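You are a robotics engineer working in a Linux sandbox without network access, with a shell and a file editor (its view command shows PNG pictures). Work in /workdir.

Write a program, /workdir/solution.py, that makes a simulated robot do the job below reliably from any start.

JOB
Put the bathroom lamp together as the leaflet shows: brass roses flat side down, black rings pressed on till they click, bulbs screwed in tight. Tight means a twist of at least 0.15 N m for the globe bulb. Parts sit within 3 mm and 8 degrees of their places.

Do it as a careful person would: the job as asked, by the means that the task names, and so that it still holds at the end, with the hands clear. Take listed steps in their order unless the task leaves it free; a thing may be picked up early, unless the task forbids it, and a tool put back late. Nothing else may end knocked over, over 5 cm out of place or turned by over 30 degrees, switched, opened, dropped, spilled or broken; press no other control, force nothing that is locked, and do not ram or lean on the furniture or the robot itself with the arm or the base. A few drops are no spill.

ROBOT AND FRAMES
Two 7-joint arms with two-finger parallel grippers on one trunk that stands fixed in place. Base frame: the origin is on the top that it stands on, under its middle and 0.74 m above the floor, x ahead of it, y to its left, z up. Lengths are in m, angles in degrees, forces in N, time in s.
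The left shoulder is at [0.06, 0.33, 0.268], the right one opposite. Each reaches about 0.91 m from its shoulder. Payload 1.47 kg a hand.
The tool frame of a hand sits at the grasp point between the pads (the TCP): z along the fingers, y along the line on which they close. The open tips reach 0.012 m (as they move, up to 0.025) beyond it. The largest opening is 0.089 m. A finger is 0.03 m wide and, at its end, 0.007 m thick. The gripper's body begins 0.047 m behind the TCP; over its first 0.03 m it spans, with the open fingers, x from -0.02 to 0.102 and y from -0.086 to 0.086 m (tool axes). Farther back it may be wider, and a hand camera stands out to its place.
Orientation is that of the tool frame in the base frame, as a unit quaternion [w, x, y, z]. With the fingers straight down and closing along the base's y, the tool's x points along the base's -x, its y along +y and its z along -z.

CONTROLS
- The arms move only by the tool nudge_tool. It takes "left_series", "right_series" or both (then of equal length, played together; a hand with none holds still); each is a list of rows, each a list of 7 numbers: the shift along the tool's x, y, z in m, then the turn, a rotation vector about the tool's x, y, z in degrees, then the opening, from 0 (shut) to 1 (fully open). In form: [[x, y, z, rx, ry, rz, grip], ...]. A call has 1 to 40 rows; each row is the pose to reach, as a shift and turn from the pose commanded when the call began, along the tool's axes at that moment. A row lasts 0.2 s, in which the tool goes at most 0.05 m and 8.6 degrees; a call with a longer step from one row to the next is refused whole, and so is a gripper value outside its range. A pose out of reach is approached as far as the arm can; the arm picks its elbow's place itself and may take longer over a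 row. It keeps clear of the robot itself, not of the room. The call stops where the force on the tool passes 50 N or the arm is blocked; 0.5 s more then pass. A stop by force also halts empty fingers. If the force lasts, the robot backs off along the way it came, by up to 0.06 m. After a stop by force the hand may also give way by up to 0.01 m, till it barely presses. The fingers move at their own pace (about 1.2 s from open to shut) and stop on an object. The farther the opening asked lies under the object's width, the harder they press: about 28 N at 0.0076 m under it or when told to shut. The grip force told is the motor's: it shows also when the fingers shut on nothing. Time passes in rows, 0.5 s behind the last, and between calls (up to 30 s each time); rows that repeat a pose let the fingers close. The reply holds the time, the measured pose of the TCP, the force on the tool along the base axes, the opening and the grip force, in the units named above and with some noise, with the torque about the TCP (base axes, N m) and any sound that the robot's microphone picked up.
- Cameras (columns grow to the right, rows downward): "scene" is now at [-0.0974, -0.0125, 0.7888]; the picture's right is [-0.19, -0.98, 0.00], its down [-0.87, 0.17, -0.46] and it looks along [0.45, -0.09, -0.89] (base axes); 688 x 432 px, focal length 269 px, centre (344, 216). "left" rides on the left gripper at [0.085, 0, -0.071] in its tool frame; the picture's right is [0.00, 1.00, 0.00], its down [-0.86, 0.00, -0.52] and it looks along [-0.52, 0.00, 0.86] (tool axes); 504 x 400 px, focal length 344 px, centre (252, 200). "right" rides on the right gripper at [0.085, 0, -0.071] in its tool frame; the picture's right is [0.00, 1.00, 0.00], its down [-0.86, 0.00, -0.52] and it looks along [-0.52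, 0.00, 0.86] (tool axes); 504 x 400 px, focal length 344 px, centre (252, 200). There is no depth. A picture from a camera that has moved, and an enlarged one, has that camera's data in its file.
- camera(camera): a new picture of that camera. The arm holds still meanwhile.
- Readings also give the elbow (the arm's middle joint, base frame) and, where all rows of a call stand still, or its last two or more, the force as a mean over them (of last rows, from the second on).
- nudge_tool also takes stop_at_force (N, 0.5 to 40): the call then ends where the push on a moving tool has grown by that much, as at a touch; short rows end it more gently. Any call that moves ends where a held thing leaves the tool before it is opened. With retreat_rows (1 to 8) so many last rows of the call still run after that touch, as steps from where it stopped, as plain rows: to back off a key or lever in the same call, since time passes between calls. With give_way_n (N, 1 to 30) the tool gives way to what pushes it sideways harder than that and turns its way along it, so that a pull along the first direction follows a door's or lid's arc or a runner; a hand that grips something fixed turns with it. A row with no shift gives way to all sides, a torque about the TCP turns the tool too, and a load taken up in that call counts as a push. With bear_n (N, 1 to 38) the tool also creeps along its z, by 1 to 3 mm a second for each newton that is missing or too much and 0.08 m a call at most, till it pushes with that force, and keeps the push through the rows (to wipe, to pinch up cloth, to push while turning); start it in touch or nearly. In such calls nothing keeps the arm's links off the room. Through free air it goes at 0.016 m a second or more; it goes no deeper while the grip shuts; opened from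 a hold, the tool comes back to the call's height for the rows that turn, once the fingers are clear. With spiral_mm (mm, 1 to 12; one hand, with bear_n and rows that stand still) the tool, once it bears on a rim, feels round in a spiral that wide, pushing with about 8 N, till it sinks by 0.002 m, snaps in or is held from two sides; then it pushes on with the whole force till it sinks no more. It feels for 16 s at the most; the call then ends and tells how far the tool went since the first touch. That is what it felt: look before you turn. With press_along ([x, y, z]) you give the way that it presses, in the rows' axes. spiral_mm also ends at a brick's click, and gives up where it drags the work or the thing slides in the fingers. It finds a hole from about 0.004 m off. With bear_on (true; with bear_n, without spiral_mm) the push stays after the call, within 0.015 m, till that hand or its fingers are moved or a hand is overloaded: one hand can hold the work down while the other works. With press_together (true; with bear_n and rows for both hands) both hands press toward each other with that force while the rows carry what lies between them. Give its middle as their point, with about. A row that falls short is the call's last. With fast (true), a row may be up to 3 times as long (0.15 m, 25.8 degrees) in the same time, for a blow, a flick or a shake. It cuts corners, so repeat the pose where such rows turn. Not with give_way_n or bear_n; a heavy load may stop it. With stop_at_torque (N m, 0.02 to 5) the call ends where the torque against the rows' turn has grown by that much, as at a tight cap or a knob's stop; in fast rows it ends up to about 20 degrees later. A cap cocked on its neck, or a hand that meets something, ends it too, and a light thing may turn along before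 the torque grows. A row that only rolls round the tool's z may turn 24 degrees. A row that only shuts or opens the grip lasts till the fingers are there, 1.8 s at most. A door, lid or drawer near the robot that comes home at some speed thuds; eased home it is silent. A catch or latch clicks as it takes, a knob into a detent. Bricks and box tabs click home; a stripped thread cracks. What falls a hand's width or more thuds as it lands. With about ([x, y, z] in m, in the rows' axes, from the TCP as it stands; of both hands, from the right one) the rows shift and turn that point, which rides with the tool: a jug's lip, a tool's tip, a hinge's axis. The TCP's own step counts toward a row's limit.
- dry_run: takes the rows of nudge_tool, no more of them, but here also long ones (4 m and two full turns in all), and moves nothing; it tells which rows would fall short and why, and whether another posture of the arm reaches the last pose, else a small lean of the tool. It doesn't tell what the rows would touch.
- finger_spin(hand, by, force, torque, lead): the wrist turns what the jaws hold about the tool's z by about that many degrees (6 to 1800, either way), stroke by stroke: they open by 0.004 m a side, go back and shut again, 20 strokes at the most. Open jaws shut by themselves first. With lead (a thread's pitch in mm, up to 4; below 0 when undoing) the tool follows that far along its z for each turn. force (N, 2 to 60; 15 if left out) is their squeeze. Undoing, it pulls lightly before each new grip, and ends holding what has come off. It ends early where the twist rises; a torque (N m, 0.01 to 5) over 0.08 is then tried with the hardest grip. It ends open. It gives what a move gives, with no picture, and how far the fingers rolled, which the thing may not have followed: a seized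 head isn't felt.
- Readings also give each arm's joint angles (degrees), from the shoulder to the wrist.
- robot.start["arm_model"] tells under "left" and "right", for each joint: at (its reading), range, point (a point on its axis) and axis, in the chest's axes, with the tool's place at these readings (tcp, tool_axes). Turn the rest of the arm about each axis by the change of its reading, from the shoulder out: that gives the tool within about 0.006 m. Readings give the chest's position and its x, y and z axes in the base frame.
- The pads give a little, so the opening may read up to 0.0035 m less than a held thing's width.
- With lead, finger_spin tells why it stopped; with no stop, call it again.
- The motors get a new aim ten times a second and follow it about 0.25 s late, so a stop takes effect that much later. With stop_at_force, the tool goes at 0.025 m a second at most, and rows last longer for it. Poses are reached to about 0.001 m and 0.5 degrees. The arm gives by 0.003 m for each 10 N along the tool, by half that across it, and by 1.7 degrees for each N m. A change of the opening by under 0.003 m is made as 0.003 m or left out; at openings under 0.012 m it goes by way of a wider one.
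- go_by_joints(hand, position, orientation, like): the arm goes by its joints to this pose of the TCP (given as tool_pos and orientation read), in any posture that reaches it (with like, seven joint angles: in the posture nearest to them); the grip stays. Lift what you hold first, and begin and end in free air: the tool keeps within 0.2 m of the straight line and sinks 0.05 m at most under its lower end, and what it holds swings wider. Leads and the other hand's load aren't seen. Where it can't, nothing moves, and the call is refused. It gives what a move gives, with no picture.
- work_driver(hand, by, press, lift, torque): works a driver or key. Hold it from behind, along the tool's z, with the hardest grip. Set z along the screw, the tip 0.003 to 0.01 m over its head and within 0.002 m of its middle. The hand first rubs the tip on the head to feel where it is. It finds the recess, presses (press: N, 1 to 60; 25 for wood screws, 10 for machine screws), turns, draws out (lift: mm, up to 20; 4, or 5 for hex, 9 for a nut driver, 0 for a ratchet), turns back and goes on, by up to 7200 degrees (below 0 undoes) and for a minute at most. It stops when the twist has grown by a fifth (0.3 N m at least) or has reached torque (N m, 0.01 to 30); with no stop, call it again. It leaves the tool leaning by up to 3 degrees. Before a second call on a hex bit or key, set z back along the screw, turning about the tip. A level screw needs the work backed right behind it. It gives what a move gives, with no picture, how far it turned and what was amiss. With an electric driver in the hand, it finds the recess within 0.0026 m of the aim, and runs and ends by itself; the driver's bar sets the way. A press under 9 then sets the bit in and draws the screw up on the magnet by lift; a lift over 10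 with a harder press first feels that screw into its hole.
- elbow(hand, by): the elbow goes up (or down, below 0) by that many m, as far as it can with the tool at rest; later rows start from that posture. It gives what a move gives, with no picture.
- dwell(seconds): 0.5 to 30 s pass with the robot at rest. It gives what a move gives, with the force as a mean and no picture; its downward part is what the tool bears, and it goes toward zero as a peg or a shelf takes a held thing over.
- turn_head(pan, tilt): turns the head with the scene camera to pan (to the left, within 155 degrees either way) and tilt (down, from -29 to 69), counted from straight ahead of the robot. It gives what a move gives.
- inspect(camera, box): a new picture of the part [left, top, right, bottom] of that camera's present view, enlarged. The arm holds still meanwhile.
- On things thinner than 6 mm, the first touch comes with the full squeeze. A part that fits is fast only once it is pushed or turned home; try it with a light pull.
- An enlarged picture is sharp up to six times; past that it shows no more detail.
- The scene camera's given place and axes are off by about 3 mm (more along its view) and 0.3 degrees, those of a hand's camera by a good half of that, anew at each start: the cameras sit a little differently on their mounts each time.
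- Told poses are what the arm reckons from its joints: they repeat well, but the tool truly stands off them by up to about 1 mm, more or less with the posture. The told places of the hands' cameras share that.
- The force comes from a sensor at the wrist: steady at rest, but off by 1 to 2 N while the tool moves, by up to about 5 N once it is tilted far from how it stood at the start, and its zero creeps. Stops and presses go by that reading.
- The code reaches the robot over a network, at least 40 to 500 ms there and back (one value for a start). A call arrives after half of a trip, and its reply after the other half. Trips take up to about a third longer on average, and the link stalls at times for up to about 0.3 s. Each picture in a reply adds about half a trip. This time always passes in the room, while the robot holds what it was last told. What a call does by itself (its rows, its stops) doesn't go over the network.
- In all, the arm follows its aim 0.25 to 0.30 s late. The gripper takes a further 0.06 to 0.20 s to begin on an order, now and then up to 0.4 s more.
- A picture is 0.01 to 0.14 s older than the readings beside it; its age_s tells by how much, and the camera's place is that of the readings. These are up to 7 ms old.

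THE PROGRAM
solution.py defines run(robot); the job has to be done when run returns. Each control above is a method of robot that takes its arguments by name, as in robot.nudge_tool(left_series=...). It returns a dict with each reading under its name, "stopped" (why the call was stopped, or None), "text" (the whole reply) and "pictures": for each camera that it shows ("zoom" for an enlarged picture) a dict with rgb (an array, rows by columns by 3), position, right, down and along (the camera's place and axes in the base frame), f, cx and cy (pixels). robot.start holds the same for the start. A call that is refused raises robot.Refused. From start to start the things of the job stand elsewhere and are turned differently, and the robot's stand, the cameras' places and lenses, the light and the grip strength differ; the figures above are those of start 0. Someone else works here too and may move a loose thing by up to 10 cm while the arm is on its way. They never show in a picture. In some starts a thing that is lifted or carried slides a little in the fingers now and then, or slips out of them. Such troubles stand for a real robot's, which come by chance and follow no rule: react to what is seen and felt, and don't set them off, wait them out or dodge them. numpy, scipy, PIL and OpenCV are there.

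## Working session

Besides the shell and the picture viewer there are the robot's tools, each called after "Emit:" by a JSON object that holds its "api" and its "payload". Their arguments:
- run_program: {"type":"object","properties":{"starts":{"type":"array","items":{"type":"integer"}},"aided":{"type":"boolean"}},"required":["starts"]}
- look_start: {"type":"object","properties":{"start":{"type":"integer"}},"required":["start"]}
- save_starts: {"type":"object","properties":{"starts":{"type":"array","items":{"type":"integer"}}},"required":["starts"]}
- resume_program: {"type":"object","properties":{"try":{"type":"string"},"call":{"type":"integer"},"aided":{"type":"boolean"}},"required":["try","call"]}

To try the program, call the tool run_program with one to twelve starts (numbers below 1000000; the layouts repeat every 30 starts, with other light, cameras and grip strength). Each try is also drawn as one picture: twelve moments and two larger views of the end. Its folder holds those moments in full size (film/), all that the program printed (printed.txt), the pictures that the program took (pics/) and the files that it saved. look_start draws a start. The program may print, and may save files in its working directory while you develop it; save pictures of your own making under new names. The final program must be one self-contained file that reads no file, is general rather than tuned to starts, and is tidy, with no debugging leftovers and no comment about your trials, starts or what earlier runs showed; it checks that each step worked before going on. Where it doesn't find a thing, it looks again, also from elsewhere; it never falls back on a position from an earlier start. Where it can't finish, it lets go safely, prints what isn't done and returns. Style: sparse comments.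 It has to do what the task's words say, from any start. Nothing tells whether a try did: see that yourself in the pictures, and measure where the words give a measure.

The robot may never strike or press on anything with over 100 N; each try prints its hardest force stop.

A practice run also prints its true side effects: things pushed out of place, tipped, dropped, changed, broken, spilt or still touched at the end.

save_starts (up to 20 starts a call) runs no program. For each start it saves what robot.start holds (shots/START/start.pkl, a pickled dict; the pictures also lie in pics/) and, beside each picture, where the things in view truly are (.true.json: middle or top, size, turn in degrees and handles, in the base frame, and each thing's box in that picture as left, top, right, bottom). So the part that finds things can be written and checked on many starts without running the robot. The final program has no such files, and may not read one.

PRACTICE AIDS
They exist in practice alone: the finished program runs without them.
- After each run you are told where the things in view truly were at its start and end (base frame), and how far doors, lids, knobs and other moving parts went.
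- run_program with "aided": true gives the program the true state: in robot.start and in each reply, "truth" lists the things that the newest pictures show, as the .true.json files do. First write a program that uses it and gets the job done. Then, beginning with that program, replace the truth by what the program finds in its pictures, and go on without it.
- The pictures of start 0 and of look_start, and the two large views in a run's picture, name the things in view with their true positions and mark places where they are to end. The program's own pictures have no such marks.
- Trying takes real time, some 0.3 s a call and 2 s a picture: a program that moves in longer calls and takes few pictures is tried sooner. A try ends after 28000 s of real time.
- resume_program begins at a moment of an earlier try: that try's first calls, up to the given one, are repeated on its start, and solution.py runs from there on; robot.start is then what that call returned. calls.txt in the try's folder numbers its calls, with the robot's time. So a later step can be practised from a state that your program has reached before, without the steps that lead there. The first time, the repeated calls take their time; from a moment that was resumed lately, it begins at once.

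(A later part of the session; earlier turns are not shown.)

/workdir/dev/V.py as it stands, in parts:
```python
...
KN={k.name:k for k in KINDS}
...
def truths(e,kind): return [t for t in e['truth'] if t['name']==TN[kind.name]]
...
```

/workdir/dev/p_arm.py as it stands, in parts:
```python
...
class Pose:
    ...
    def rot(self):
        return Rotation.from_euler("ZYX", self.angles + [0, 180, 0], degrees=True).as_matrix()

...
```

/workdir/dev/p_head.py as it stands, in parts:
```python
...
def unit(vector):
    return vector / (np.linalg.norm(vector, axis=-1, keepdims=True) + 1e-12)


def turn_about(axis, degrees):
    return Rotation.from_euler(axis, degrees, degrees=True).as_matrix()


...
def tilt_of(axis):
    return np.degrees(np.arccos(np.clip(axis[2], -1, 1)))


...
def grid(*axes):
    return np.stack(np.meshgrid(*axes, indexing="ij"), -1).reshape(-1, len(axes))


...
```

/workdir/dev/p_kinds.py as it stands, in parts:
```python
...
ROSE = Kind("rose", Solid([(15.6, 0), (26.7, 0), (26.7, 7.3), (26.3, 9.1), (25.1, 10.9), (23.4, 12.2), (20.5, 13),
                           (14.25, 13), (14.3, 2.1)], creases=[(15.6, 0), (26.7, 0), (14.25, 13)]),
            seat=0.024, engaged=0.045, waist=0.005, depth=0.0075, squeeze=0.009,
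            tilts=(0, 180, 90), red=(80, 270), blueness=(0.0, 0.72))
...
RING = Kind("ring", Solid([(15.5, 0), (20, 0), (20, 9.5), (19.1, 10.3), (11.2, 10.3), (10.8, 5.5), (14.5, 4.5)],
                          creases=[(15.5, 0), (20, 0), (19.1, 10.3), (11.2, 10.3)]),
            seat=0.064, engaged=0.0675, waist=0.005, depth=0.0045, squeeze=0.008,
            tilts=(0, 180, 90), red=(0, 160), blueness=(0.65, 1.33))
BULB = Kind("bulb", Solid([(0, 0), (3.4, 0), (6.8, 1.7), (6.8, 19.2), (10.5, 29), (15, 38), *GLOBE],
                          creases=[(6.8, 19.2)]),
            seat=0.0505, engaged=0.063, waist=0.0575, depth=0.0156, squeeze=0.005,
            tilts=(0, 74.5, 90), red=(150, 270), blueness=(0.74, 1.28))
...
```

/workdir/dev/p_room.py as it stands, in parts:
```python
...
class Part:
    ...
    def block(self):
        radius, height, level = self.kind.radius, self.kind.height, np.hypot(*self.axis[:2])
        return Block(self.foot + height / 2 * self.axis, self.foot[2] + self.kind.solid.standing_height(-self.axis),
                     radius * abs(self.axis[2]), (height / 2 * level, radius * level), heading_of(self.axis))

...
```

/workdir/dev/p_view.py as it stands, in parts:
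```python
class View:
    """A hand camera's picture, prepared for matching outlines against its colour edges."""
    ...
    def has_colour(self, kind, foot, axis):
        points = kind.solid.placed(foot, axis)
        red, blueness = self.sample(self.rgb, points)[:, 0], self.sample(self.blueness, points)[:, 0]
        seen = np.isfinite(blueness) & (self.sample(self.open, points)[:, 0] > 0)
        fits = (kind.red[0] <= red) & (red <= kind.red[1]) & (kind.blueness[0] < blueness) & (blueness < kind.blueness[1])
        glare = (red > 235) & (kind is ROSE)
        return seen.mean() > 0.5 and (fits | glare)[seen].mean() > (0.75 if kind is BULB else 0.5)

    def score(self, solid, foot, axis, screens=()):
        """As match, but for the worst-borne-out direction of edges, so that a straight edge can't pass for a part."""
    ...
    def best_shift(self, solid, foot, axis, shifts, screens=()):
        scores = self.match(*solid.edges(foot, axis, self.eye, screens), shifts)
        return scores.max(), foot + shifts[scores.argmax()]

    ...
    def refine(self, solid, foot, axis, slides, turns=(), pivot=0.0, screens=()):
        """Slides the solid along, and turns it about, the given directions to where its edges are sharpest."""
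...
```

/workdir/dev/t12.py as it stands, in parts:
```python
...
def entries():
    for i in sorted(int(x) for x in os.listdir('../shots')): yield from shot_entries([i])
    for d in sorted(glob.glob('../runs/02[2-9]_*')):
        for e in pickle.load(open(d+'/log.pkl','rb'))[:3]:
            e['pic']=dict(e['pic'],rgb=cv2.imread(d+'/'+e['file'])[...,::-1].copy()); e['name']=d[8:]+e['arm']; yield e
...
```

```bash
cd /workdir/dev; cat p_eyes.py p_dev.py; cat V.py data.py
```

```text
class Eyes:
    """Turns the hand cameras' pictures into what the room holds."""

    def __init__(self, room):
        self.room = room
        self.phantoms = []

    def find_trays(self, views):
        table = grid(np.arange(0, 0.7, 0.002), np.arange(-0.65, 0.65, 0.002), [TRAY_RIM]).reshape(350, -1, 3)
        blueness = np.nan_to_num([view.sample(view.blueness, table) for view in views]).max(0)
        fits = []
        for least in (0.95, 1.04, 1.13, 1.25, 1.4):
            blue = cv2.morphologyEx((blueness > least).astype(np.uint8), cv2.MORPH_OPEN, np.ones((2, 2)))
            for outline in cv2.findContours(blue, cv2.RETR_EXTERNAL, cv2.CHAIN_APPROX_SIMPLE)[0]:
                centre, size, heading = cv2.minAreaRect(np.float32(table[outline[:, 0, 1], outline[:, 0, 0], :2]))
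                half = np.where(np.array(size) > TRAY_HALF.sum(), *TRAY_HALF)
                fits.append((np.abs(size - 2 * half).max(), Block(np.array(centre), TRAY_FLOOR, 0.0, half, heading)))
        for misfit, tray in sorted(fits, key=lambda fit: -fit[0]):
            if misfit < 0.02:
                self.room.trays = [old for old in self.room.trays if old.beside(tray.centre) > 0.05] + [tray]
        return len(self.room.trays) == 2

    def find_panel(self, views, panel, places, headings, shifts):
        fits = []
        for place in places:
            for heading in headings:
                scores = sum(view.match_panel(panel, place, direction(90, heading), shifts) for view in views)
                fits.append((scores.max(), place + shifts[scores.argmax()], heading))
        return max(fits, key=lambda fit: fit[0])

    def find_leaflet(self, views):
        places = grid(np.arange(0.35, 0.66, 0.1), np.arange(-0.2, 0.21, 0.1), [0.0])
        _, foot, heading = self.find_panel(views, LEAFLET, places, range(-12, 13, 3), patch(0.048, 0.006))
        score, *leaflet = self.find_panel(views, LEAFLET, [foot], heading + np.arange(-3, 4), patch(0.01, 0.002))
        note('leaflet', score, *leaflet)  #dev
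        if score > 0.6:
            self.room.leaflet = leaflet
        return score > 0.6

    def find_sockets(self, views):
        """Takes each likely socket for the middle one, and keeps that which the bar and both others bear out."""
        sockets = self.room.sockets or [Socket(np.zeros(3)) for _ in range(3)]
        solid, height = sockets[1].landmark
        marks = sorted((mark for view in views for mark in view.sweep(solid, UP, height, 0.35)), key=lambda m: -m[0])
        fits = []
        for _, middle in marks[:16]:
            score, _, heading = self.find_panel(views, BAR, [middle * [1, 1, 0]], range(0, 180, 2), np.zeros((1, 3)))
            along = direction(90, heading)
            along *= 1 if along @ (sockets[2].place - sockets[0].place) >= 0 else -1
            seen = [max((self.sight(view, Socket(middle + k * SOCKET_PITCH * along, socket.fitted))
                         for view in views), key=lambda fit: fit[0]) for k, socket in zip((-1, 0, 1), sockets)]
            fits.append((score + sum(fit[0] for fit in seen), seen))
        _, seen = max(fits, key=lambda fit: fit[0], default=(0, [(0, None)]))
        note('sockets', [round(float(f[0]), 2) for f in sorted(fits, key=lambda f: -f[0])[:5]], *[x for f in seen for x in f])  #dev
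        if min(score for score, _ in seen) < 0.5:
            return False
        for socket, (_, place) in zip(sockets, seen):
            socket.place = place
        self.room.sockets = sockets
        self.room.bar = Block(sockets[1].place, BAR_TOP, 0.0, BAR_HALF, heading_of(sockets[2].place - sockets[0].place))
        return True

    def sight(self, view, socket):
        """How well, and where exactly, the view shows this socket."""
        solid, height = socket.landmark
        screens = socket.screens(solid, height)
        if not view.shows(socket.at(height + solid.height)):
            return 0.0, socket.place
        _, foot = view.best_shift(solid, socket.at(height), UP, patch(0.012, 0.0008), screens)
        foot, _ = view.refine(solid, foot, UP, LEVEL, screens=screens)
        return view.score(solid, foot, UP, screens), foot

    def calibrate(self, shots, socket):
        """Finds how the camera sits off its told place from the way one socket seems to move between views."""
        for _ in range(3):
            rows, places = [], []
            for shot in shots:
                view = shot.view()
                score, place = self.sight(view, socket)
                if score < 0.5:
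                    note('calibration score', score)  #dev
                    return False
                ray = place + (0.06 - place[2]) * UP - view.eye
                rows.append(np.c_[np.eye(2), ((np.outer(ray / ray[2], UP) - np.eye(3)) @ shot.rot)[:2]])
                places.append(place[:2])
            solution = np.linalg.lstsq(np.vstack(rows), np.concatenate(places), rcond=None)[0]
            shots[0].arm.mount_error += solution[2:]
        note('calibrated', shots[0].arm.name, shots[0].arm.mount_error, solution, 1000 * (np.vstack(rows) @ solution - np.concatenate(places)))  #dev
        socket.place = np.array([*solution[:2], BAR_TOP])
        return np.linalg.norm(shots[0].arm.mount_error) < 0.02

    def settle(self, view, kind, foot, axis):
        """The part fitted near there, resting on whatever floor is at that place."""
        waist = foot + kind.waist * axis
        height = self.room.floor(waist) + kind.solid.standing_height(axis) + kind.waist * axis[2]
        foot = view.slid_to(waist, height) - kind.waist * axis
        foot, axis = view.refine(kind.solid, foot, axis, LEVEL, [UP] if abs(axis[2]) < 0.6 else [], kind.waist)
        return Part(kind, foot, axis, view.score(kind.solid, foot, axis) * view.has_colour(kind, foot, axis))

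    def scan(self, shot, sought=None, rests=2):
        """Renews the list of loose parts within this picture. Only the sought kind is looked for in other poses."""
        foot, heading = self.room.leaflet
        stacks = [solid.placed(socket.at(z), UP) for socket in self.room.sockets for solid, z in socket.stack]
        view, found = shot.view([foot + LEAFLET.corners @ turn_about("z", heading).T, *stacks]), []
        for kind in filter(self.room.wanting, KINDS):
            rough = [Part(kind, foot, axis, score) for axis in kind.rests(rests if kind is sought else 1)
                     for score, foot in view.sweep(kind.solid, axis, kind.solid.standing_height(axis) + 0.003, 0.35)
                     if view.has_colour(kind, foot, axis)]
            found += [self.settle(view, kind, part.foot, part.axis) for part in distinct(rough)]
        unseen = [part for part in self.room.parts if not view.shows_all(part.kind.solid.placed(part.foot, part.axis))
                  or part.kind is not sought and part.lying]
        self.room.parts = distinct([*filter(self.plausible, found), *unseen])
        for part in self.room.loose(BULB):
            if not part.lying and all(apart(cup.centre, part.foot) > 0.03 for cup in self.room.cups):
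                self.room.cups.append(Block(part.foot, CUP_TOP, 0.013))
        note('scan', dev_report(self.room))  #dev

    def plausible(self, part):
        doubted = any(part.kind is phantom.kind and part.overlaps(phantom) for phantom in self.phantoms)
        return (part.score > (0.72 if doubted else 0.45)
                and min(apart(part.waist, SHOULDER * [1, side, 1]) for side in (1, -1)) > 0.075
                and min(apart(part.waist, socket.place) for socket in self.room.sockets) > 0.025
                and (part.kind is not BULB or part.lying or self.room.floor(part.foot) == TRAY_FLOOR))

    def examine(self, shot, part):
        """The part as it is seen from close by, or None if it isn't there."""
        view, kind, floor = shot.view(), part.kind, self.room.floor(part.waist)
        fits = []
        for axis in kind.rests(3 if part.lying else 2):
            foot = (part.waist - kind.waist * axis) * [1, 1, 0] + (floor + kind.solid.standing_height(axis)) * UP
            fits.append((*view.best_shift(kind.solid, foot, axis, patch(0.015, 0.001)), axis))
        fits = [self.settle(view, kind, foot, axis) for _, foot, axis in sorted(fits, key=lambda fit: -fit[0])[:4]]
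        seen = max(fits, key=lambda fit: fit.score)
        if not seen.lying and kind is not BULB:
            tipped = max((self.free_fit(view, fit) for fit in fits if not fit.lying), key=lambda fit: fit.score)
            note('  tipped', tipped.score, tilt_of(tipped.axis), tipped.foot - seen.foot)  #dev
            if tipped.score > seen.score + (0.04 if np.hypot(*tipped.axis[:2]) > 0.1 else 0.12):
                seen = tipped
        note('  examine', [round(float(f.score), 2) for f in fits], seen.foot, seen.axis, dev_error(seen))  #dev
        return seen if seen.score > 0.5 else None

    def free_fit(self, view, part):
        """The part fitted in all ways, for when it may lie across or hang on something."""
        kind, fits = part.kind, []
        shifts = grid(*[np.arange(-0.006, 0.0061, 0.0015)] * 2, np.arange(-0.004, 0.0121, 0.002))
        for lean in [UP] + [direction(tilt, heading) for tilt in (10, 22, 35) for heading in range(0, 360, 30)]:
            axis = lean * np.sign(part.axis[2])
            fits.append((*view.best_shift(kind.solid, part.waist - kind.waist * axis, axis, shifts), axis))
        _, foot, axis = max(fits, key=lambda fit: fit[0])
        foot, axis = view.refine(kind.solid, foot, axis, np.eye(3), LEVEL, kind.waist)
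        return Part(kind, foot, axis, view.score(kind.solid, foot, axis) * view.has_colour(kind, foot, axis))

    def check_hold(self, shot, hold):
        """Brings the hold up to date with how the part sits in the fingers; tells whether it is seen there."""
        view, kind, rot = shot.view(past_fingers=False), hold.kind, shot.rot
        solid, middle = kind.solid, shot.pos + rot @ (hold.foot + kind.height / 2 * hold.axis)

        def fit(axis, shifts, slides, turns=()):
            _, foot = view.best_shift(solid, middle - kind.height / 2 * axis, axis, shifts)
            foot, axis = view.refine(solid, foot, axis, slides, turns, kind.waist)
            return Part(kind, foot, axis, view.score(solid, foot, axis))

        axis, span, play = rot @ hold.axis, np.arange(-0.014, 0.0141, 0.001), [-0.001, 0, 0.001]
        seen = fit(axis, grid(span, play) @ [axis, rot[:, 1]], [axis, rot[:, 1]])
        first = seen  #dev
        shifts = grid(span, play, span) @ rot.T
        turned = [fit(way * rot @ turn_about("y", turn) @ hold.axis, shifts, rot.T, rot.T[:2])
                  for way in ((1, -1) if kind in (ROSE, RING) else (1,)) for turn in (0, -12, 12, -25, 25)]
        if kind is BULB:
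            # With its foot hidden behind the globe, a bulb shows nothing of how it is turned.
            turned = [part for part in turned
                      if np.linalg.norm(np.cross(unit(part.foot - view.eye), part.waist - view.eye)) > kind.radius]
        other = max([fit(axis, shifts, rot.T), *turned], key=lambda part: part.score)
        if other.score > seen.score + 0.07:
            seen = other
            if abs(seen.axis @ axis) > np.cos(np.radians(1.5 if kind is BULB else 4)):
                seen.axis = np.sign(seen.axis @ axis) * axis
        note('  hold', first.score, (first.foot - shot.pos) @ rot - hold.foot, 'free', other.score, (other.foot - shot.pos) @ rot - hold.foot, np.degrees(np.arccos(min(1, other.axis @ rot @ hold.axis))), dev_error(seen))  #dev
        if seen.score > 0.4:
            hold.foot, hold.axis = (seen.foot - shot.pos) @ rot, seen.axis @ rot
        return seen.score > 0.4

    def part_on(self, shot, socket, kind):
        """The part of this kind that is on the socket, seated or not; None if there is none."""
        view, solid = shot.view(), kind.solid
        shifts = grid(*[np.arange(-0.001, 0.0011, 0.001)] * 2, np.arange(-0.002, 0.002, 0.0005))
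        _, foot = max((view.best_shift(solid, socket.at(z), UP, shifts, socket.screens(solid, z))
                       for z in np.arange(kind.seat, SOCKET_TOP + 0.003, 0.004)), key=lambda fit: fit[0])
        screens = socket.screens(solid, foot[2])
        foot, _ = view.refine(solid, foot, UP, np.eye(3), screens=screens)
        seen = Part(kind, foot, UP, view.score(solid, foot, UP, screens) * view.has_colour(kind, foot, UP))
        note('  on socket', seen.score, seen.foot - socket.at(kind.seat), dev_error(seen))  #dev
        if seen.score > 0.55 and foot[2] > kind.seat - 0.006:
            return seen
        fits = [self.free_fit(view, Part(kind, socket.at(max(kind.seat + 0.008, 0.064)), UP))]
        if kind is BULB:
            fits += filter(None, [self.examine(shot, Part(kind, socket.at(0.0) - kind.waist * LEVEL[0], LEVEL[0]))])
        fits = [fit for fit in fits if fit.score > 0.6 and fit.foot[2] > kind.seat - 0.006]
        for fit in fits: note('  askew', fit.score, fit.foot - socket.at(kind.seat), tilt_of(fit.axis), dev_error(fit))  #dev
        return max(fits, key=lambda fit: fit.score, default=None)


def distinct(parts):
    """The best of all parts found at the same place. A rose goes first, as its glare can look like a sleeve."""
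    kept = []
    for part in sorted(parts, key=lambda part: -part.score * (1.3 if part.kind is ROSE else 1)):
        if not any(part.overlaps(other) for other in kept):
            kept.append(part)
    return kept


# ---- dev logging
import pickle, sys
LOG=[]; TRUTH=[]
TN={'rose':'lamp rose','sleeve':'fluted sleeve','ring':'locking ring','bulb':'globe bulb'}
NOTES=open('out.txt','w',buffering=1)
def note(*a): print(*[np.round(x,4).tolist() if isinstance(x,(np.ndarray,float,np.floating)) else x for x in a],file=NOTES)
def dev_save(arm, reply):
    n=len(LOG); tag=sys._getframe(2).f_code.co_name; pic=reply['pictures'][arm.name]
    TRUTH[:]=reply.get('truth') or []
    cv2.imwrite(f'd{n:03d}_{tag}.png', pic['rgb'][...,::-1])
    pos,rot=arm.measured(); h=arm.hold
    LOG.append(dict(file=f'd{n:03d}_{tag}.png',tag=tag,arm=arm.name,pos=pos,rot=rot,width=float(arm.read('width')),truth=list(TRUTH),delta=arm.mount_error.copy(),
        hold=h and (h.kind.name,h.foot,h.axis),sockets=[(s.place,[k.name for k in s.fitted]) for s in JOB[0].room.sockets],pic={k:v for k,v in pic.items() if k!='rgb'}))
    pickle.dump(LOG,open('log.pkl','wb')); note(f'  [d{n:03d} {tag}]')
JOB=[]
def dev_error(p):
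    T=[t for t in TRUTH if t['name']==TN[p.kind.name]]
    if not T: return ''
    t=min(T,key=lambda t:np.linalg.norm(p.block.centre-t['centre']))
    return 'ERR %s tilt %.0f/%.0f'%(((p.block.centre-t['centre'])*1000).round(1).tolist(),tilt_of(p.axis),t['tilt'])
def dev_report(room):
    return ' | '.join(k.name+' '+' '.join('%.2f@%.3f,%.3f%s'%(p.score,*p.waist[:2],'' if p.axis[2]>.9 else '/%.0f'%tilt_of(p.axis)) for p in room.loose(k)) for k in KINDS)
def dev_text(arm): return [l[:200] for l in arm.reply['text'].split('\n') if not l.startswith(('left_','right_','chest','clock'))]
def dev_socket(place):
    for t in TRUTH:
        if t['name']=='lamp bar':
            d=[place[:2]-t['centre'][:2]-k*.11*direction(90,t['yaw'])[:2] for k in(-1,0,1)]
            return 'ERR %s'%(min(d,key=np.linalg.norm)*1000).round(1).tolist()
    return ''
import sys; sys.path.insert(0,'/workdir/dev')
for _f in ('p_head','p_kinds','p_arm','p_view','p_room','p_eyes'): exec(compile(open(f'/workdir/dev/{_f}.py').read(),_f,'exec'))
from data import *; from mont import montage
KN={k.name:k for k in KINDS}
def view_of(e,delta=np.zeros(3)):
    hand=[e['pos']+(grid(*b)*[1,s,1])@e['rot'].T for b in finger_boxes(e['width']) for s in(1,-1)]
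    return View(e['pic'],e['rot']@delta,hand)
def draw(v,things,box=None,scale=3,mask=False):
    im=v.rgb[...,::-1].copy()
    if mask: im[v.open==0]=im[v.open==0]//2+[60,0,60]
    if box is None: box=(0,0,im.shape[1],im.shape[0])
    x0,y0,x1,y1=[int(b) for b in box]
    im=cv2.warpAffine(im,np.float32([[scale,0,(0.5-x0)*scale-.5],[0,scale,(0.5-y0)*scale-.5]]),(int((x1-x0)*scale),int((y1-y0)*scale)),flags=cv2.INTER_CUBIC)
    for t in things:
        P,T=t[0].edges(t[1],t[2],v.eye,*t[3:])
        for u,w in (v.project(P)+.5-[x0,y0])*scale-.5: cv2.circle(im,(int(round(u)),int(round(w))),1,(0,0,255),-1)
    return im
def crop(v,things,at,half,size=330):
    u,w=v.project(np.array(at)); h=v.focal*half/((np.array(at)-v.eye)@v.axes[2]); h=int(h)
    return draw(v,things,(int(u)-h,int(w)-h,int(u)+h,int(w)+h),size/(2*h))
def truths(e,kind): return [t for t in e['truth'] if t['name']==TN[kind.name]]
XY=np.eye(3)[:2]; XYZ=np.eye(3)
def disc(r,step): return grid(*[np.arange(-r,r+1e-9,step)]*2,[0.])

def shot_entries(idx):
    import json
    for i in idx:
        st=pickle.load(open(f'/workdir/shots/{i}/start.pkl','rb'))
        for cam in('left','right'):
            w,x,y,z=st[cam+'_orientation']
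            yield dict(name=f'shot{i}{cam}',pic=st['pictures'][cam],pos=np.array(st[cam+'_tool_pos']),rot=Rotation.from_quat([x,y,z,w]).as_matrix(),width=st[cam+'_width'],truth=[t for l in __import__('layouts').layout(i).values() for t in l],tag='survey')

def note(*a): print(*[np.round(x,4).tolist() if isinstance(x,(np.ndarray,float,np.floating)) else x for x in a])
def shot_of(e,delta=np.zeros(3)): return e['pic'],e['rot']@delta,[e['pos']+(grid(*b)*[1,s,1])@e['rot'].T for b in finger_boxes(e['width']) for s in(1,-1)]
def report(room,truth):
    out=[]
    for k in KINDS:
        T=[t for t in truth if t['name']==TN[k.name] and t['foot_top_z'][0]<0.023]; o=[]
        for p in room.loose(k):
            d,t=min([(apart(p.block.centre,np.array(t['centre'])),t) for t in T]+[(1,None)],key=lambda x:x[0])
            if d<.015: T.remove(t); o.append('%.2f'%p.score+('' if abs(tilt_of(p.axis)-t['tilt'])<10 or (k is SLEEVE and t['tilt']>170) else '(tilt %.0f vs %.0f)'%(tilt_of(p.axis),t['tilt']))+('' if d<.005 else '(d%.0f)'%(d*1000)))
            else: o.append('FALSE%.2f@%s/%.0f'%(p.score,p.foot[:2].round(2),tilt_of(p.axis)))
        out.append(k.name+' '+' '.join(o)+''.join(' MISS%s/%.0f'%(t['centre'][:2],t['tilt']) for t in T))
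    return ' | '.join(out)
import pickle, glob, cv2, numpy as np
TN={'rose':'lamp rose','sleeve':'fluted sleeve','ring':'locking ring','bulb':'globe bulb'}
def entries(pattern, tags=None):
    for d in sorted(glob.glob('/workdir/runs/'+pattern)):
        try: L=pickle.load(open(d+'/log.pkl','rb'))
        except FileNotFoundError: continue
        for e in L:
            if tags is None or e['tag'].startswith(tags):
                e=dict(e); e['path']=d+'/'+e['file']; e['name']=d.split('/')[-1]+'/'+e['file'][:-4]
                e['pic']=dict(e['pic'],rgb=cv2.imread(e['path'])[...,::-1].copy()); yield e
```

```bash
cd /workdir/dev; sed -n 1,300p p_job.py
```

```text
@dataclass
class Stance:
    """A way to do a step: the poses it goes through, of which only the last may be close to the work."""
    cost: float
    poses: list
    opening: float
    points: np.ndarray
    hold: Hold = None


def camera_over(place, yaw):
    return Pose(np.array([*place[:2], 0.45]), yaw, 20.0).about(CAMERA_MOUNT)


def aside(pose):
    """The pose drawn back from the camera's side, so that what lay under the fingers is in view."""
    return Pose(pose.pos + 0.055 * direction(90, pose.yaw), pose.yaw, np.clip(pose.lean, -25, 25))


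class Mover:
    """Takes the arms from place to place, one at a time, clear of what is in the room."""

    def __init__(self, robot, room):
        self.room = room
        self.arms = [Arm(robot, "left"), Arm(robot, "right")]
        self.active = None
        self.variety, self.dice = 0.0, np.random.default_rng(0)

    def by_distance(self, place):
        return sorted(self.arms, key=lambda arm: apart(arm.shoulder, place))

    def outline(self, arm):
        points = hand_points(arm.opening)
        return np.vstack([hand_points(2 * arm.hold.kind.radius), arm.hold.points()]) if arm.hold else points

    def routes(self, arm, goal):
        """Clear ways to the goal, the low and direct ones first."""
        start, points = arm.pose, self.outline(arm)
        middle = start.towards(goal, 0.5)
        detours = [[]] + [[replace(middle, pos=np.array([x, y, 0.0]))]
                          for x in (0.28, 0.34) for y in (middle.pos[1], 0.22 * arm.side, 0.33 * arm.side)]
        high = max(start.pos[2], goal.pos[2])
        levels = [(start.pos[2], goal.pos[2])] + [(z, z) for z in (high, high + 0.03, high + 0.06, 0.37) if high <= z]
        for first, last in levels:
            for detour in detours:
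                path = [start.at_height(first), *(p.at_height(max(first, last)) for p in detour), goal.at_height(last)]
                poses = arm.steps(path, 0.03, 15.0)
                poses = poses[next((k for k, pose in enumerate(poses) if apart(pose.pos, start.pos) > 0.002), 0):]
                folded = min(0.14, arm.wrist_room(start), arm.wrist_room(goal)) - 0.005
                if min(map(arm.wrist_room, poses)) > folded and self.room.gap(poses, points) > 0.008:
                    yield path + [goal]

    def ranked(self, arm, stances, work=None):
        """The stances that are clear and within the wrist's range, the best first."""
        fit = []
        for stance in stances:
            first, last = stance.poses[0], stance.poses[-1]
            room = min(map(arm.wrist_room, stance.poses))
            turn = arm.side * (first.yaw - arm.bearing(first.pos))
            if room > 0.115 and 10 < turn < 350:
                gap = min(self.room.gap(stance.poses[:-1] or [last], stance.points) - 0.006,
                          self.room.gap([last], stance.points, work))
                if gap > 0.002:
                    stance.cost += (60 * max(0.02 - gap, 0) + 100 * max(0.15 - room, 0) + abs(turn - 130) / 400
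                                    + abs(first.yaw - arm.pose.yaw) / 400 + self.variety * self.dice.random())
                    fit.append(stance)
        return sorted(fit, key=lambda stance: stance.cost)

    def approach(self, arm, stances):
        """Goes to the start of the first stance that the arm can carry out; None if there is none."""
        for stance in islice(stances, 40):
            self.use(arm)
            arm.opening = stance.opening
            for path in islice(self.routes(arm, stance.poses[0]), 2):
                if arm.can_follow(*path, *stance.poses[1:]):
                    p = stance.poses[-1]; note(' stance', arm.name, 'cost', stance.cost, 'angles', p.angles.round(), 'turn', round(arm.side * (p.yaw - arm.bearing(p.pos))), 'wrist', arm.wrist_room(p), 'open', stance.opening, 'via', len(path) - 3, 'z', path[-2].pos[2], 't', arm.reply['clock'])  #dev
                    if not arm.move(*path, rest=1):
                        raise Trouble(f"the {arm.name} arm was stopped on its way")
                    return stance
        return None

    def travel(self, arm, goal):
        for path in islice(self.routes(arm, goal), 12):
            if arm.can_follow(*path):
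                if arm.move(*path, rest=1):
                    return
                break
        note(' swinging')  #dev
        arm.move(arm.pose.at_height(max(arm.pose.pos[2], 0.36)))
        if not (arm.swing_to(goal.at_height(0.36)) and arm.move(goal, rest=1)):
            raise Trouble(f"the {arm.name} arm finds no way")

    def park(self, arm):
        self.travel(arm, Pose(np.array([0.27, 0.54 * arm.side, 0.30]), 140.0 * arm.side))
        arm.straighten()

    def use(self, arm):
        if self.active not in (None, arm):
            self.park(self.active)
        self.active = arm
        return arm

    def look_down_on(self, place):
        """A picture of the table around this place, if an arm can get there."""
        arm = self.by_distance(place)[0]
        stances = [Stance(0, [camera_over(place, yaw)], FULL_OPENING, hand_points(FULL_OPENING))
                   for yaw in arm.yaws(place)]
        return self.approach(arm, self.ranked(arm, stances)) and arm.shoot()


class Job:
    def __init__(self, robot):
        self.robot = robot
        self.room = Room()
        self.eyes = Eyes(self.room)
        self.mover = Mover(robot, self.room)
        self.spot = None
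        self.faults = []

    @property
    def clicked(self):
        return any(arm.snapped for arm in self.mover.arms)

    def survey(self):
        left, right = self.mover.arms
        for arm in (left, right):
            x, y, _ = arm.pose.pos
            arm.move(Pose(np.array([min(x, 0.4), y, 0.36]), 0.0 if abs(arm.pose.yaw) < 180 else arm.pose.yaw))
        shots = []
        for arm in (left, right):
            arm.swing_to(camera_over((0.32, 0.25 * arm.side), 90.0 * arm.side))
            shots.append(arm.shoot())
        left.move(Pose(np.array([0.27, 0.54, 0.36]), 140.0))
        self.mover.use(right)
        for x, y, yaw in (0.28, 0, 0), (0.2, 0, 0), (0.34, 0, -90), (0.25, -0.12, -45), (0.25, 0.12, 0):
            right.move(camera_over((x, y), yaw), rest=1)
            shots.append(right.shoot())
            views = [shot.view() for shot in shots]
            if (self.room.leaflet or self.eyes.find_leaflet(views)) and self.eyes.find_sockets(views):
                break
        else:
            raise Trouble("the lamp bar and its leaflet weren't found")
        for arm in (right, left):
            if not any(self.calibrate(arm, self.room.sockets[k]) for k in (1, 0, 2)):
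                arm.mount_error = np.zeros(3)
        for place in (None, (0.3, 0.38), (0.3, -0.38), (0.36, 0.3), (0.36, -0.3)):
            shots += filter(None, [place and self.mover.look_down_on(np.array([*place, 0]))])
            if self.eyes.find_trays([shot.view() for shot in shots]):
                break
        note('trays', [(t.centre.round(3), t.half, round(t.heading)) for t in self.room.trays])  #dev
        for shot in shots:
            self.eyes.scan(shot)
        for tray, kinds in zip(sorted(self.room.trays, key=lambda tray: -tray.centre[1]), (KINDS[:2], KINDS[2:])):
            if not all(map(self.enough, kinds)) and (shot := self.mover.look_down_on(tray.centre)):
                self.eyes.scan(shot)

    def calibrate(self, arm, socket):
        stances = []
        for yaw in arm.yaws(socket.place)[:14]:
            over = Pose(socket.at(0.135), yaw)
            poses = [aside(over), over, *(replace(over, yaw=yaw + arm.side * turn) for turn in (45, 90, 135, 180))]
            stances.append(Stance(0, poses, FULL_OPENING, hand_points(FULL_OPENING)))
        stance = self.mover.approach(arm, self.mover.ranked(arm, stances))
        if not stance:
            return False
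        arm.mount_error = np.zeros(3)
        shots = [arm.move(stance.poses[k], rest=1) and arm.shoot() for k in (0, 1, -1)]
        return all(shots) and self.eyes.calibrate(shots, socket)

    def enough(self, kind):
        return len(self.room.loose(kind)) >= len(self.room.wanting(kind))

    def search(self, kind, near):
        """Looks over the table, from this place outward, till enough parts of the kind are found."""
        near = np.array([np.clip(near[0], 0.2, 0.45), np.clip(near[1], -0.5, 0.5), 0])
        places = sorted(grid([0.2, 0.42], [-0.48, -0.18, 0.18, 0.48], [0]), key=lambda place: apart(place, near))
        shots = []
        for place in [near, *places]:
            if shot := self.mover.look_down_on(place):
                shots.append(shot)
                self.eyes.find_trays([shot.view()])
                self.eyes.scan(shot, kind)
                if self.enough(kind):
                    return
        for shot in shots:
            if len(kind.tilts) > 2 and not self.enough(kind):
                self.eyes.scan(shot, kind, rests=3)

    def grasp(self, part, yaw, lean, margin):
        """The stance that takes the part as deep between the fingers as the floor allows, or None."""
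        kind, width = part.kind, 2 * part.kind.radius
        if part.lying and kind is not BULB:
            yaw += (heading_of(part.axis) - yaw + 90) % 180 - 90
        _, across, along = part.axis @ Pose(UP, yaw, lean).rot
        cant = 0.0 if part.lying or kind is BULB else np.degrees(np.arctan(-across / along))
        points = hand_points(width + margin, width)
        for offset in (0.0, -0.009 * np.sign(lean)):
            pose = Pose(part.waist, yaw, lean, cant).about([offset, 0, tip_reach(width) - kind.depth])
            rise = max(self.room.lift_needed(pose.place(points)), 0)
            if not rise:
                break
        pose = pose.shifted(rise * UP)
        hold = Hold(kind, (part.foot - pose.pos) @ pose.rot, part.axis @ pose.rot, pose)
        if kind is SLEEVE and hold.axis[2] > 0:
            hold.foot, hold.axis = hold.foot + kind.height * hold.axis, -hold.axis
        bite = tip_reach(width) - hold.waist[2]
        if bite < (0.004 if kind is BULB else 0.0005) or abs(hold.axis[1]) > 0.65 or 76 < hold.slant < 150:
            return None
        slant, foot_hidden = min(hold.slant, 180 - hold.slant), kind is BULB and part.lying and hold.axis[0] > 0
        cost = (abs(lean) + abs(cant)) / 12 + slant / 20 + max(slant - 45, 0) / 8 + 4 * abs(hold.axis[1])
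        cost += 3 * (1 - bite / kind.depth) + 0.015 / margin + 3 * foot_hidden
        return Stance(cost, [pose.shifted(0.09 * UP), pose], width + margin, points, hold)

    def grasps(self, arm, part, socket):
        """The ways to take the part that also let this arm put it on the socket, the best first."""
        yaws = arm.yaws(part.waist)
        if part.lying and part.kind is not BULB:
            yaws = heading_of(part.axis) + 180 * np.arange(-2, 3)
        stances = [self.grasp(part, yaw, lean, margin) for yaw in yaws
                   for lean in (0, -15, 15, -25, 25, 35, 45) for margin in (0.016, 0.007)]
        work = part if part in self.room.parts else socket
        return (stance for stance in self.mover.ranked(arm, filter(None, stances), work)
                if stance.hold.flipped or self.insertions(arm, stance.hold, socket))

    def insertions(self, arm, hold, socket):
        kind, stances = hold.kind, []
        hand = hand_points(2 * kind.radius + 0.014, 2 * kind.radius)
        points = np.vstack([hand, hold.points()])
        for yaw in arm.yaws(socket.place):
            above, seated = (hold.pose(socket.at(z), yaw) for z in (SOCKET_TOP + 0.03, kind.seat))
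            rise = max(self.room.lift_needed(seated.place(hand), socket.blocks) - 0.001, 0)
            if kind.seat + rise < kind.engaged - 0.002:
                stances.append(Stance(100 * rise, [aside(above), above, seated.shifted(rise * UP)], arm.opening, points))
        return self.mover.ranked(arm, stances, socket)

    def fetch(self, kind, socket):
        """Picks up a loose part of this kind, and tells with which arm."""
        for part in sorted(self.room.loose(kind), key=lambda part: (part.score < 0.6, -part.foot[0])):
            for arm in self.mover.by_distance(part.waist):
                if stance := self.mover.approach(arm, self.grasps(arm, part, socket)):
                    self.grab(arm, *self.aim_at(arm, part, stance, socket))
                    self.lift(arm)
                    arm.straighten()
                    return arm
        raise Missing(f"no {kind.name} was found within reach")

    def aim_at(self, arm, part, stance, socket):
        """Looks at the part from close by, and takes another stance if it lies otherwise than was thought."""
        for _ in range(4):
            seen = self.eyes.examine(arm.shoot(), part)
            self.room.parts.remove(part)
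            if not seen:
                self.eyes.phantoms.append(part)
                raise Trouble(f"a {part.kind.name} is no longer where it was")
            self.room.parts.append(seen)
            part, pose = seen, stance.poses[-1]
            same = self.grasp(part, pose.yaw, pose.lean, round(stance.opening - 2 * part.kind.radius, 4))
            if same and self.mover.ranked(arm, [same], part) and same.cost < stance.cost + 1 + self.mover.variety \
                    and abs(same.hold.slant - stance.hold.slant) < 15:
                self.spot = part.waist
                return part, same
            stance = self.mover.approach(arm, self.grasps(arm, part, socket))
            if not stance:
                break
        raise Trouble(f"a {part.kind.name} lies where the fingers can't get at it")

    def grab(self, arm, part, stance):
        kind, pose = part.kind, stance.poses[-1]
        clear = part.block.top + 0.006 - pose.place(stance.points)[:, 2].min()
        descent = [pose.shifted(z * UP) for z in (0.004, 0.002, 0)]
        if not (arm.move(pose.shifted(clear * UP), rest=1) and arm.move(*descent, step=0.02, rest=1, stop_at_force=8)):
            raise Trouble(f"the fingers met something beside a {kind.name}")
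        arm.grip(2 * kind.radius - kind.squeeze)
        note('  gripped', arm.read('width'), arm.read('grip_force'), arm.read('ft_force'))  #dev
        if not arm.grips(kind):
            arm.grip(stance.opening)
            raise Trouble(f"the fingers missed a {kind.name}")
        self.room.parts = [other for other in self.room.parts if other is not part]
        arm.hold = stance.hold

    def lift(self, arm):
        kind, pose = arm.hold.kind, arm.pose
        lift = max(0.1 - pose.place(arm.hold.points())[:, 2].min(), 0.04)
        if not (arm.move(pose.shifted(0.02 * UP), step=0.01) and arm.move(pose.shifted(lift * UP)) and arm.grips(kind)):
            raise Trouble(f"a {kind.name} wasn't lifted")

    def turn_over(self, giver):
        """Passes a part that lay upside down to the other hand, which takes it from below."""
        hold, kind = giver.hold, giver.hold.kind
        taker = next(arm for arm in self.mover.arms if arm is not giver)
        middle, width = np.array([0.32, 0.0, 0.27]), 2 * kind.radius
        offer = Pose(middle, 90.0 * giver.side, 90 - np.degrees(np.arcsin(hold.axis[0]))).about(hold.foot)
        ready = Pose(middle + [0, 0.28 * taker.side, 0], 180.0 * taker.side)
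        rest = Pose(middle + [0, 0.28 * giver.side, 0], offer.yaw)
        foot = (tip_reach(width) + 0.001) * UP
        try:
            self.mover.travel(giver, rest)
            if not (giver.move(replace(offer, pos=rest.pos), offer, rest=1) and giver.grips(kind)
```

```bash
cd /workdir/dev; sed -n 301,562p p_job.py; cat exp_2.py rec.sh chk.sh
```

```text
                    and self.eyes.check_hold(giver.shoot(), hold)):
                raise Trouble(f"a {kind.name} was lost while it was turned over")
            pos, rot = giver.measured()
            grasp = Pose(pos + rot @ hold.foot, ready.yaw, 0.0, -90.0 * taker.side).about(foot)
            taker.opening = width + 0.016
            self.mover.travel(taker, ready)
            if not (taker.move(replace(grasp, pos=ready.pos), grasp.shifted([0, 0.04 * taker.side, 0]), rest=1)
                    and taker.move(grasp, step=0.01, rest=1, stop_at_force=8)):
                raise Trouble("the hands didn't meet")
            taker.grip(width - kind.squeeze)
            if not taker.grips(kind):
                taker.grip(width + 0.016)
                raise Trouble(f"the other hand missed a {kind.name}")
            giver.grip(width + 0.016)
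            giver.hold, taker.hold = None, Hold(kind, foot, -UP, Pose(UP, 0.0))
        finally:
            for arm, pose in sorted([(giver, rest), (taker, ready)], key=lambda pair: bool(pair[0].hold)):
                if abs(arm.pose.lean) + abs(arm.pose.cant) > 45:
                    arm.move(replace(arm.pose, pos=pose.pos), pose)
                if arm is taker and not arm.hold:
                    self.mover.park(arm)
        self.mover.use(taker)
        return taker

    def carry_to(self, arm, socket):
        """Brings the held part beside the socket and sights both; tells with which arm, and in which stance."""
        kind = arm.hold.kind
        for _ in range(4):
            if arm.hold.flipped:
                arm = self.turn_over(arm)
            stance = self.mover.approach(arm, self.insertions(arm, arm.hold, socket))
            if not stance:
                raise Trouble(f"the {arm.name} arm can't bring a {kind.name} to its socket")
            shot, axis = arm.shoot(), arm.hold.axis
            if not (arm.grips(kind) and self.eyes.check_hold(shot, arm.hold)):
                raise Trouble(f"a {kind.name} doesn't sit in the fingers")
            score, place = self.eyes.sight(shot.view(), socket)
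            note('  socket', score, place - socket.place, dev_socket(place))  #dev
            if score < 0.45:
                self.find_bar_again(arm)
            else:
                socket.place = place
                if arm.hold.axis @ axis > 0.97:
                    return arm, stance
        raise Trouble("a socket can't be sighted")

    def find_bar_again(self, arm):
        views = []
        for x in (0.29, 0.2, 0.36):
            self.mover.travel(arm, camera_over((x, 0.0), 0.0))
            held = [arm.pose.place(arm.hold.points())] if arm.hold else []
            views.append(arm.shoot().view(held))
            if self.eyes.find_sockets(views):
                return
        raise Trouble("the lamp bar is no longer found")

    def foot_height(self, arm):
        pos, rot = arm.measured()
        return (pos + rot @ arm.hold.foot)[2]

    def insert(self, arm, socket, stance, offset):
        """Lowers the held part onto the socket by feel; tells whether it went on, or has left the fingers there."""
        hold, kind, yaw = arm.hold, arm.hold.kind, stance.poses[0].yaw
        rim, seated = (hold.pose(socket.at(z) + offset * direction(90, yaw), yaw)
                       for z in (SOCKET_TOP + 0.008, kind.seat - 0.001))
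        hand = seated.place(hand_points(2 * kind.radius + 0.014, 2 * kind.radius))
        lowest = seated.pos[2] + max(self.room.lift_needed(hand, socket.blocks) - 0.002,
                                     self.room.lift_needed(hand) + 0.001, 0)
        if not arm.move(rim.shifted(0.022 * UP), rim, step=0.02, rest=2):
            return not arm.loaded
        idle, height, stalls = arm.read("ft_force"), np.inf, 0
        while stalls < 4:
            if arm.move(arm.pose.at_height(lowest), step=0.003, rest=1, stop_at_force=6 + stalls) or not arm.loaded:
                note('  inserted', self.foot_height(arm) - kind.seat, arm.read('ft_force'))  #dev
                return True
            last, height = height, self.foot_height(arm)
            stalls += last - height < 0.001
            note('  push', stalls, height - kind.seat, arm.pose.pos - rim.pos, arm.read('ft_force') - idle, arm.snapped)  #dev
            if height < kind.engaged and (stalls or height < kind.seat + 0.004 or kind in (RING, BULB)):
                return True
            arm.move(arm.pose.shifted(np.clip(0.0003 * (arm.read("ft_force") - idle), -0.001, 0.001) * [1, 1, 0]))
        arm.move(arm.pose.at_height(rim.pos[2] + 0.022), step=0.01)
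        return False

    def let_go(self, arm):
        arm.grip(2 * arm.hold.kind.radius + 0.014)
        arm.hold = None

    def look_at(self, arm, socket, kind):
        """Rises clear, and tells how a part of this kind sits on the socket. A second look is from another side."""
        top = max(SOCKET_TOP, kind.seat + kind.height)
        arm.move(arm.pose.at_height(max(top + 0.06, arm.pose.pos[2])), rest=1)
        over = abs(arm.pose.lean) < 30 and apart(arm.pose.pos, socket.place) < 0.03 and arm.pose.pos[2] < top + 0.1
        for turn in ((None, 60) if over else (0, 60)):
            if turn is not None:
                self.stand_over(arm, socket.at(top + 0.02), FULL_OPENING, socket, turn)
            if part := self.eyes.part_on(arm.shoot(), socket, kind):
                return part
        return None

    def stand_over(self, arm, place, opening, socket, turn=0):
        """Goes above the place with the fingers straight down, if it can after such a turn; gives the pose there."""
        stances = [Stance(3 * (abs(pose.yaw - arm.pose.yaw) < turn), [pose.shifted(0.05 * UP), pose], opening,
                          hand_points(opening)) for pose in (Pose(place, yaw) for yaw in arm.yaws(place))]
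        stance = self.mover.approach(arm, self.mover.ranked(arm, stances, socket))
        if not stance:
            raise Trouble(f"the {arm.name} arm can't get over a socket")
        return stance.poses[-1]

    def press_ring(self, arm, socket):
        """Presses on the ring with both fingertips, harder step by step, till it clicks."""
        touch = self.stand_over(arm, socket.at(RING.seat + RING.height + tip_reach(0.022)), 0.022, socket)
        arm.move(touch.shifted(0.008 * UP), rest=3)
        idle = arm.read("ft_force")[2]
        arm.move(touch.shifted(-0.004 * UP), step=0.003, stop_at_force=6)
        for _ in range(12):
            push = arm.read("ft_force")[2] - idle
            note('  press', push, arm.measured()[0] - touch.pos, arm.snapped)  #dev
            if self.clicked or push > 46:
                break
            arm.move(arm.pose.shifted(-np.clip((48 - push) / 4000, 0.001, 0.003) * UP), rest=1)
        arm.move(touch.shifted(0.02 * UP))
        return self.clicked

    def screw_bulb(self, arm):
        """Turns the bulb that is between the fingers till it is tight."""
        arm.hold = None
        for _ in range(3):
            stop = arm.spin(by=720, force=15, torque=0.3, lead=THREAD_PITCH)
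            note('  spin', stop, arm.reply.get('fingers rolled'), arm.pose.pos, [l for l in arm.reply['text'].split('\n') if 'heard' in l])  #dev
            if stop:
                return "torque" in stop
        return False

    def secure(self, arm, socket, part, jammed):
        """Works a part that is on its socket home; tells whether it is fast now."""
        if part.kind is RING:
            return self.press_ring(arm, socket)
        place = socket.at(part.foot[2] + BULB.waist - BULB.depth + tip_reach(2 * BULB.radius))
        pose = self.stand_over(arm, place, 0.065, socket)
        if not arm.move(pose, step=0.02, rest=1, stop_at_force=8):
            return False
        if jammed:
            arm.spin(by=-270, force=25, torque=0.5, lead=-THREAD_PITCH)
        return self.screw_bulb(arm)

    def take_off(self, arm, part, socket):
        """Takes a part that doesn't go home back into the hand, unless it holds fast against a light pull."""
        stance = self.mover.approach(arm, self.grasps(arm, part, socket))
        if not stance:
            raise Trouble(f"a {part.kind.name} hangs askew on its socket")
        self.grab(arm, part, stance)
        pose = arm.pose
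        if part.kind in (RING, BULB) and not arm.move(pose.shifted(0.008 * UP), step=0.002, rest=2, stop_at_force=4):
            arm.move(pose)
            self.let_go(arm)
        else:
            self.lift(arm)

    def mount(self, arm, socket, offset):
        """Puts the held part on the socket; tells with which arm, and whether it needs no more work."""
        kind = arm.hold.kind
        arm, stance = self.carry_to(arm, socket)
        if not self.insert(arm, socket, stance, offset):
            return arm, False
        if kind is BULB and arm.grips(kind) and arm.hold.slant < 1.5 and abs(arm.hold.waist[0]) < 0.0015:
            return arm, self.screw_bulb(arm)
        self.let_go(arm)
        return arm, kind in (ROSE, SLEEVE) or kind is RING and self.clicked

    def fit(self, kind, socket, again):
        """One go at getting a part of this kind onto the socket, seated and fast."""
        arm, fast = self.mover.active, kind in (ROSE, SLEEVE)
        near = arm.pose.pos
        may_be_on = apart(near, socket.place) < 0.1 if again else not self.enough(kind)
        part = may_be_on and self.look_at(arm, socket, kind)
        if not part:
            if again or not self.room.loose(kind):
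                self.search(kind, near)
            arm = self.fetch(kind, socket)
        offsets, worked = iter((0, 0.002, -0.002, 0, 0.0035, -0.0035)), 0
        for _ in range(9):
            if arm.hold:
                (arm, fast), worked = self.mount(arm, socket, next(offsets, 0)), 0
            elif fast and part.seated:
                return
            elif kind in (RING, BULB) and part.foot[2] < kind.engaged + 0.002 and worked < 2 + fast:
                fast, worked = self.secure(arm, socket, part, fast), worked + 1
            else:
                self.take_off(arm, part, socket)
                fast = kind is RING and not arm.hold
            if not arm.hold and not (part := self.look_at(arm, socket, kind)):
                raise Trouble(f"a {kind.name} didn't stay on its socket")
        raise Trouble(f"a {kind.name} doesn't go home")

    def put_down(self, arm):
        """Sets the held part down where it was taken from, the way it lay."""
        hold = arm.hold
        poses = [Pose(self.spot, yaw, hold.taken.lean, hold.taken.cant).about(hold.waist) for yaw in arm.yaws(self.spot)]
        stances = [Stance(0, [pose.shifted(0.09 * UP), pose], arm.opening, self.mover.outline(arm)) for pose in poses]
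        stance = self.mover.approach(arm, self.mover.ranked(arm, stances))
        if stance:
            pose = stance.poses[-1]
            arm.move(pose.shifted(0.03 * UP))
            arm.move(pose.shifted(-0.01 * UP), step=0.005, stop_at_force=5)
        else:
            arm.move(arm.pose.at_height(0.02), step=0.005, stop_at_force=5)
        self.let_go(arm)

    def clear_hands(self):
        for arm in self.mover.arms:
            arm.hold = arm.hold if arm.loaded else None
            if arm.pose.pos[2] < 0.16:
                arm.move(arm.pose.at_height(0.16), step=0.02)
            if arm.hold:
                self.put_down(arm)
                arm.move(arm.pose.at_height(0.16), step=0.02)

    def complete(self, kind, socket):
        """Tries till the part is on, each time after a new look and in a somewhat different way."""
        attempt = 0
        for arm in self.mover.arms:
            arm.snapped = False
        while attempt < 9:
            self.mover.variety = 0.4 * max(attempt - 1, 0)
            try:
                self.clear_hands()
                self.fit(kind, socket, attempt > 0)
                socket.fitted.append(kind)
                return
            except (Trouble, self.robot.Refused) as trouble:
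                note('TROUBLE', trouble, 't', self.mover.active.reply['clock'], self.mover.active.pose.pos)  #dev
                attempt += 5 if isinstance(trouble, Missing) else 1
                fault = f"the {kind.name} on the socket at {np.round(socket.place[:2], 2)}, and what goes on it: {trouble}"
        self.faults.append(fault)

    def assemble(self):
        self.survey()
        for count, kind in enumerate(KINDS):
            shoulder = self.mover.arms[int(kind in (RING, BULB))].shoulder
            for socket in sorted(self.room.sockets, key=lambda socket: -apart(socket.place, shoulder)):
                if len(socket.fitted) == count:
                    note(kind.name.upper(), socket.place, 't', self.mover.active.reply['clock'])  #dev
                    self.complete(kind, socket)

    def withdraw(self):
        self.clear_hands()
        if self.room.sockets and self.room.leaflet:
            self.mover.park(self.mover.active)


def run(robot):
    job = Job(robot)
    JOB.append(job)  #dev
    for step, title in ((job.assemble, "the lamp"), (job.withdraw, "drawing the hands back")):
        try:
            step()
        except (Trouble, robot.Refused) as trouble:
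            job.faults.append(f"{title}: {trouble}")
    for fault in job.faults:
        print("Not done:", fault)
    note('END', job.faults, job.mover.active.reply['clock'])  #dev


DROP = [False]; DROPKINDS = (SLEEVE, BULB)
_move, _complete, _carry = Arm.move, Job.complete, Job.carry_to
_rng = np.random.default_rng()
def move(self, *path, **kw):
    if DROP[0] == 'now' and self.hold and len(path) > 2:
        DROP[0] = False
        poses = self.steps(path, 0.04)
        k = int(_rng.uniform(0.1, 0.95) * len(poses)); poses = poses[:min(k + 2, 20)]
        rows = [self.row(p) for p in poses]
        for r in rows[-3:]: r[6] = min(1.0, r[6] + 0.35)
        self.opening = rows[-1][6] * FULL_OPENING
        self.reply = self.robot.nudge_tool(**{f"{self.name}_series": rows}); self.arrived([self.pose, *poses])
        self.grip(self.opening); self.hold = None
        note('DROPPED at', self.pose.pos)
        return False
    return _move(self, *path, **kw)
def complete(self, kind, socket):
    DROP[0] = kind in DROPKINDS
    _complete(self, kind, socket)
def carry(self, arm, socket):
    if DROP[0]: DROP[0] = 'now'
    return _carry(self, arm, socket)
Arm.move, Job.complete, Job.carry_to = move, complete, carry
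cd /workdir/runs; for d in $1; do echo == $d; grep -E "^(END|TROUBLE|ROSE|SLEEVE|RING|BULB|DROPPED)|!!|swinging|examine.*tilt [0-9]+/[1-9]|askew" $d/out.txt | grep -v "row 1 (.* hand): the held thing left\|stopped on its way" | sed -E 's/^(ROSE|SLEEVE|RING|BULB) .* t /\1 /; s/  examine \[([0-9.]+)[^]]*\] (\[[^]]*\]) \[[^]]*\]/  ex \1 \2/' | cut -c1-${2:-200}; done
cd /workdir/runs; for d in $1; do echo == $d; grep -E "^(END|TROUBLE)|!!|swinging" $d/out.txt | grep -v "row 1 (right hand): the held thing left" | cut -c1-${2:-200}; done
```

```bash
cd /workdir/dev; ls ../runs | tr '\n' ' '; echo; nproc; cat > t17.py <<'EOF'
import V, sys, pickle
from V import *
from multiprocessing import Pool
def work(e):
    if not e.get('hold'): return None
    kind=KN[e['hold'][0]]; foot,hax=e['hold'][1:]
    T=truths(e,kind)
    if not T: return None
    view=View(e['pic'],e['rot']@e['delta'],[]); rot=e['rot']; pos=e['pos']
    solid=kind.solid; middle=pos+rot@(foot+kind.height/2*hax)
    t=min(T,key=lambda t:np.linalg.norm(middle-t['centre']))
    if np.linalg.norm(middle-t['centre'])>0.04: return None
    def fit(axis, shifts, slides, turns=()):
        _, f = view.best_shift(solid, middle - kind.height / 2 * axis, axis, shifts)
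        f, axis = view.refine(solid, f, axis, slides, turns, kind.waist)
        return Part(kind, f, axis, view.score(solid, f, axis))
    axis, span, play = rot @ hax, np.arange(-0.014, 0.0141, 0.001), [-0.001, 0, 0.001]
    C=[fit(axis, grid(span, play) @ [axis, rot[:, 1]], [axis, rot[:, 1]])]
    shifts = grid(span, play, span) @ rot.T
    C.append(fit(axis, shifts, rot.T))
    C += [fit(way * rot @ turn_about("y", turn) @ hax, shifts, rot.T, rot.T[:2]) for way in ((1, -1) if kind in (ROSE, RING) else (1,)) for turn in (0, -12, 12, -25, 25)]
    out=[]
    for p in C:
        hid=kind is BULB and np.linalg.norm(np.cross(unit(p.foot - view.eye), p.waist - view.eye)) <= kind.radius
        out.append(dict(score=p.score,col=view.has_colour(kind,p.foot,p.axis),mid=(p.block.centre-middle)@rot,ang=np.degrees(np.arccos(np.clip(p.axis@axis,-1,1))),err=(p.block.centre-t['centre'])@rot,tilt=tilt_of(p.axis),hid=hid,waist=(p.waist-pos)@rot))
    return dict(name=e['name'],kind=kind.name,C=out,ttilt=t['tilt'],tshift=(np.array(t['centre'])-middle)@rot,width=e['width'])
if __name__=='__main__':
    E=list(entries(sys.argv[1],('carry_to','turn_over')))
    print(len(E))
    with Pool(4) as p: R=[r for r in p.map(work,E,chunksize=4) if r]
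    pickle.dump(R,open(sys.argv[2],'wb')); print(len(R))
EOF
time OMP_NUM_THREADS=1 timeout 570 python3 t17.py '02[0-8]_*' hold.pkl
```

```text
002_start1 004_start7 005_start0 006_start17 007_start17 008_start17 009_start17 010_start17 012_start6 013_start18 014_start18 015_start18 016_start18 017_start18 018_start18 018_start22 018_start29 018_start3 019_start17 020_start17 021_start18 022_start18 022_start3 023_start17 023_start22 023_start29 023_start6 024_start0 024_start1 024_start2 024_start4 024_start5 024_start7 025_start10 025_start11 025_start2 025_start4 025_start8 025_start9 026_start17 027_start12 027_start13 028_start14 028_start15 
2
283
278
real	0m59.384s
user	1m43.366s
sys	0m11.662s
```

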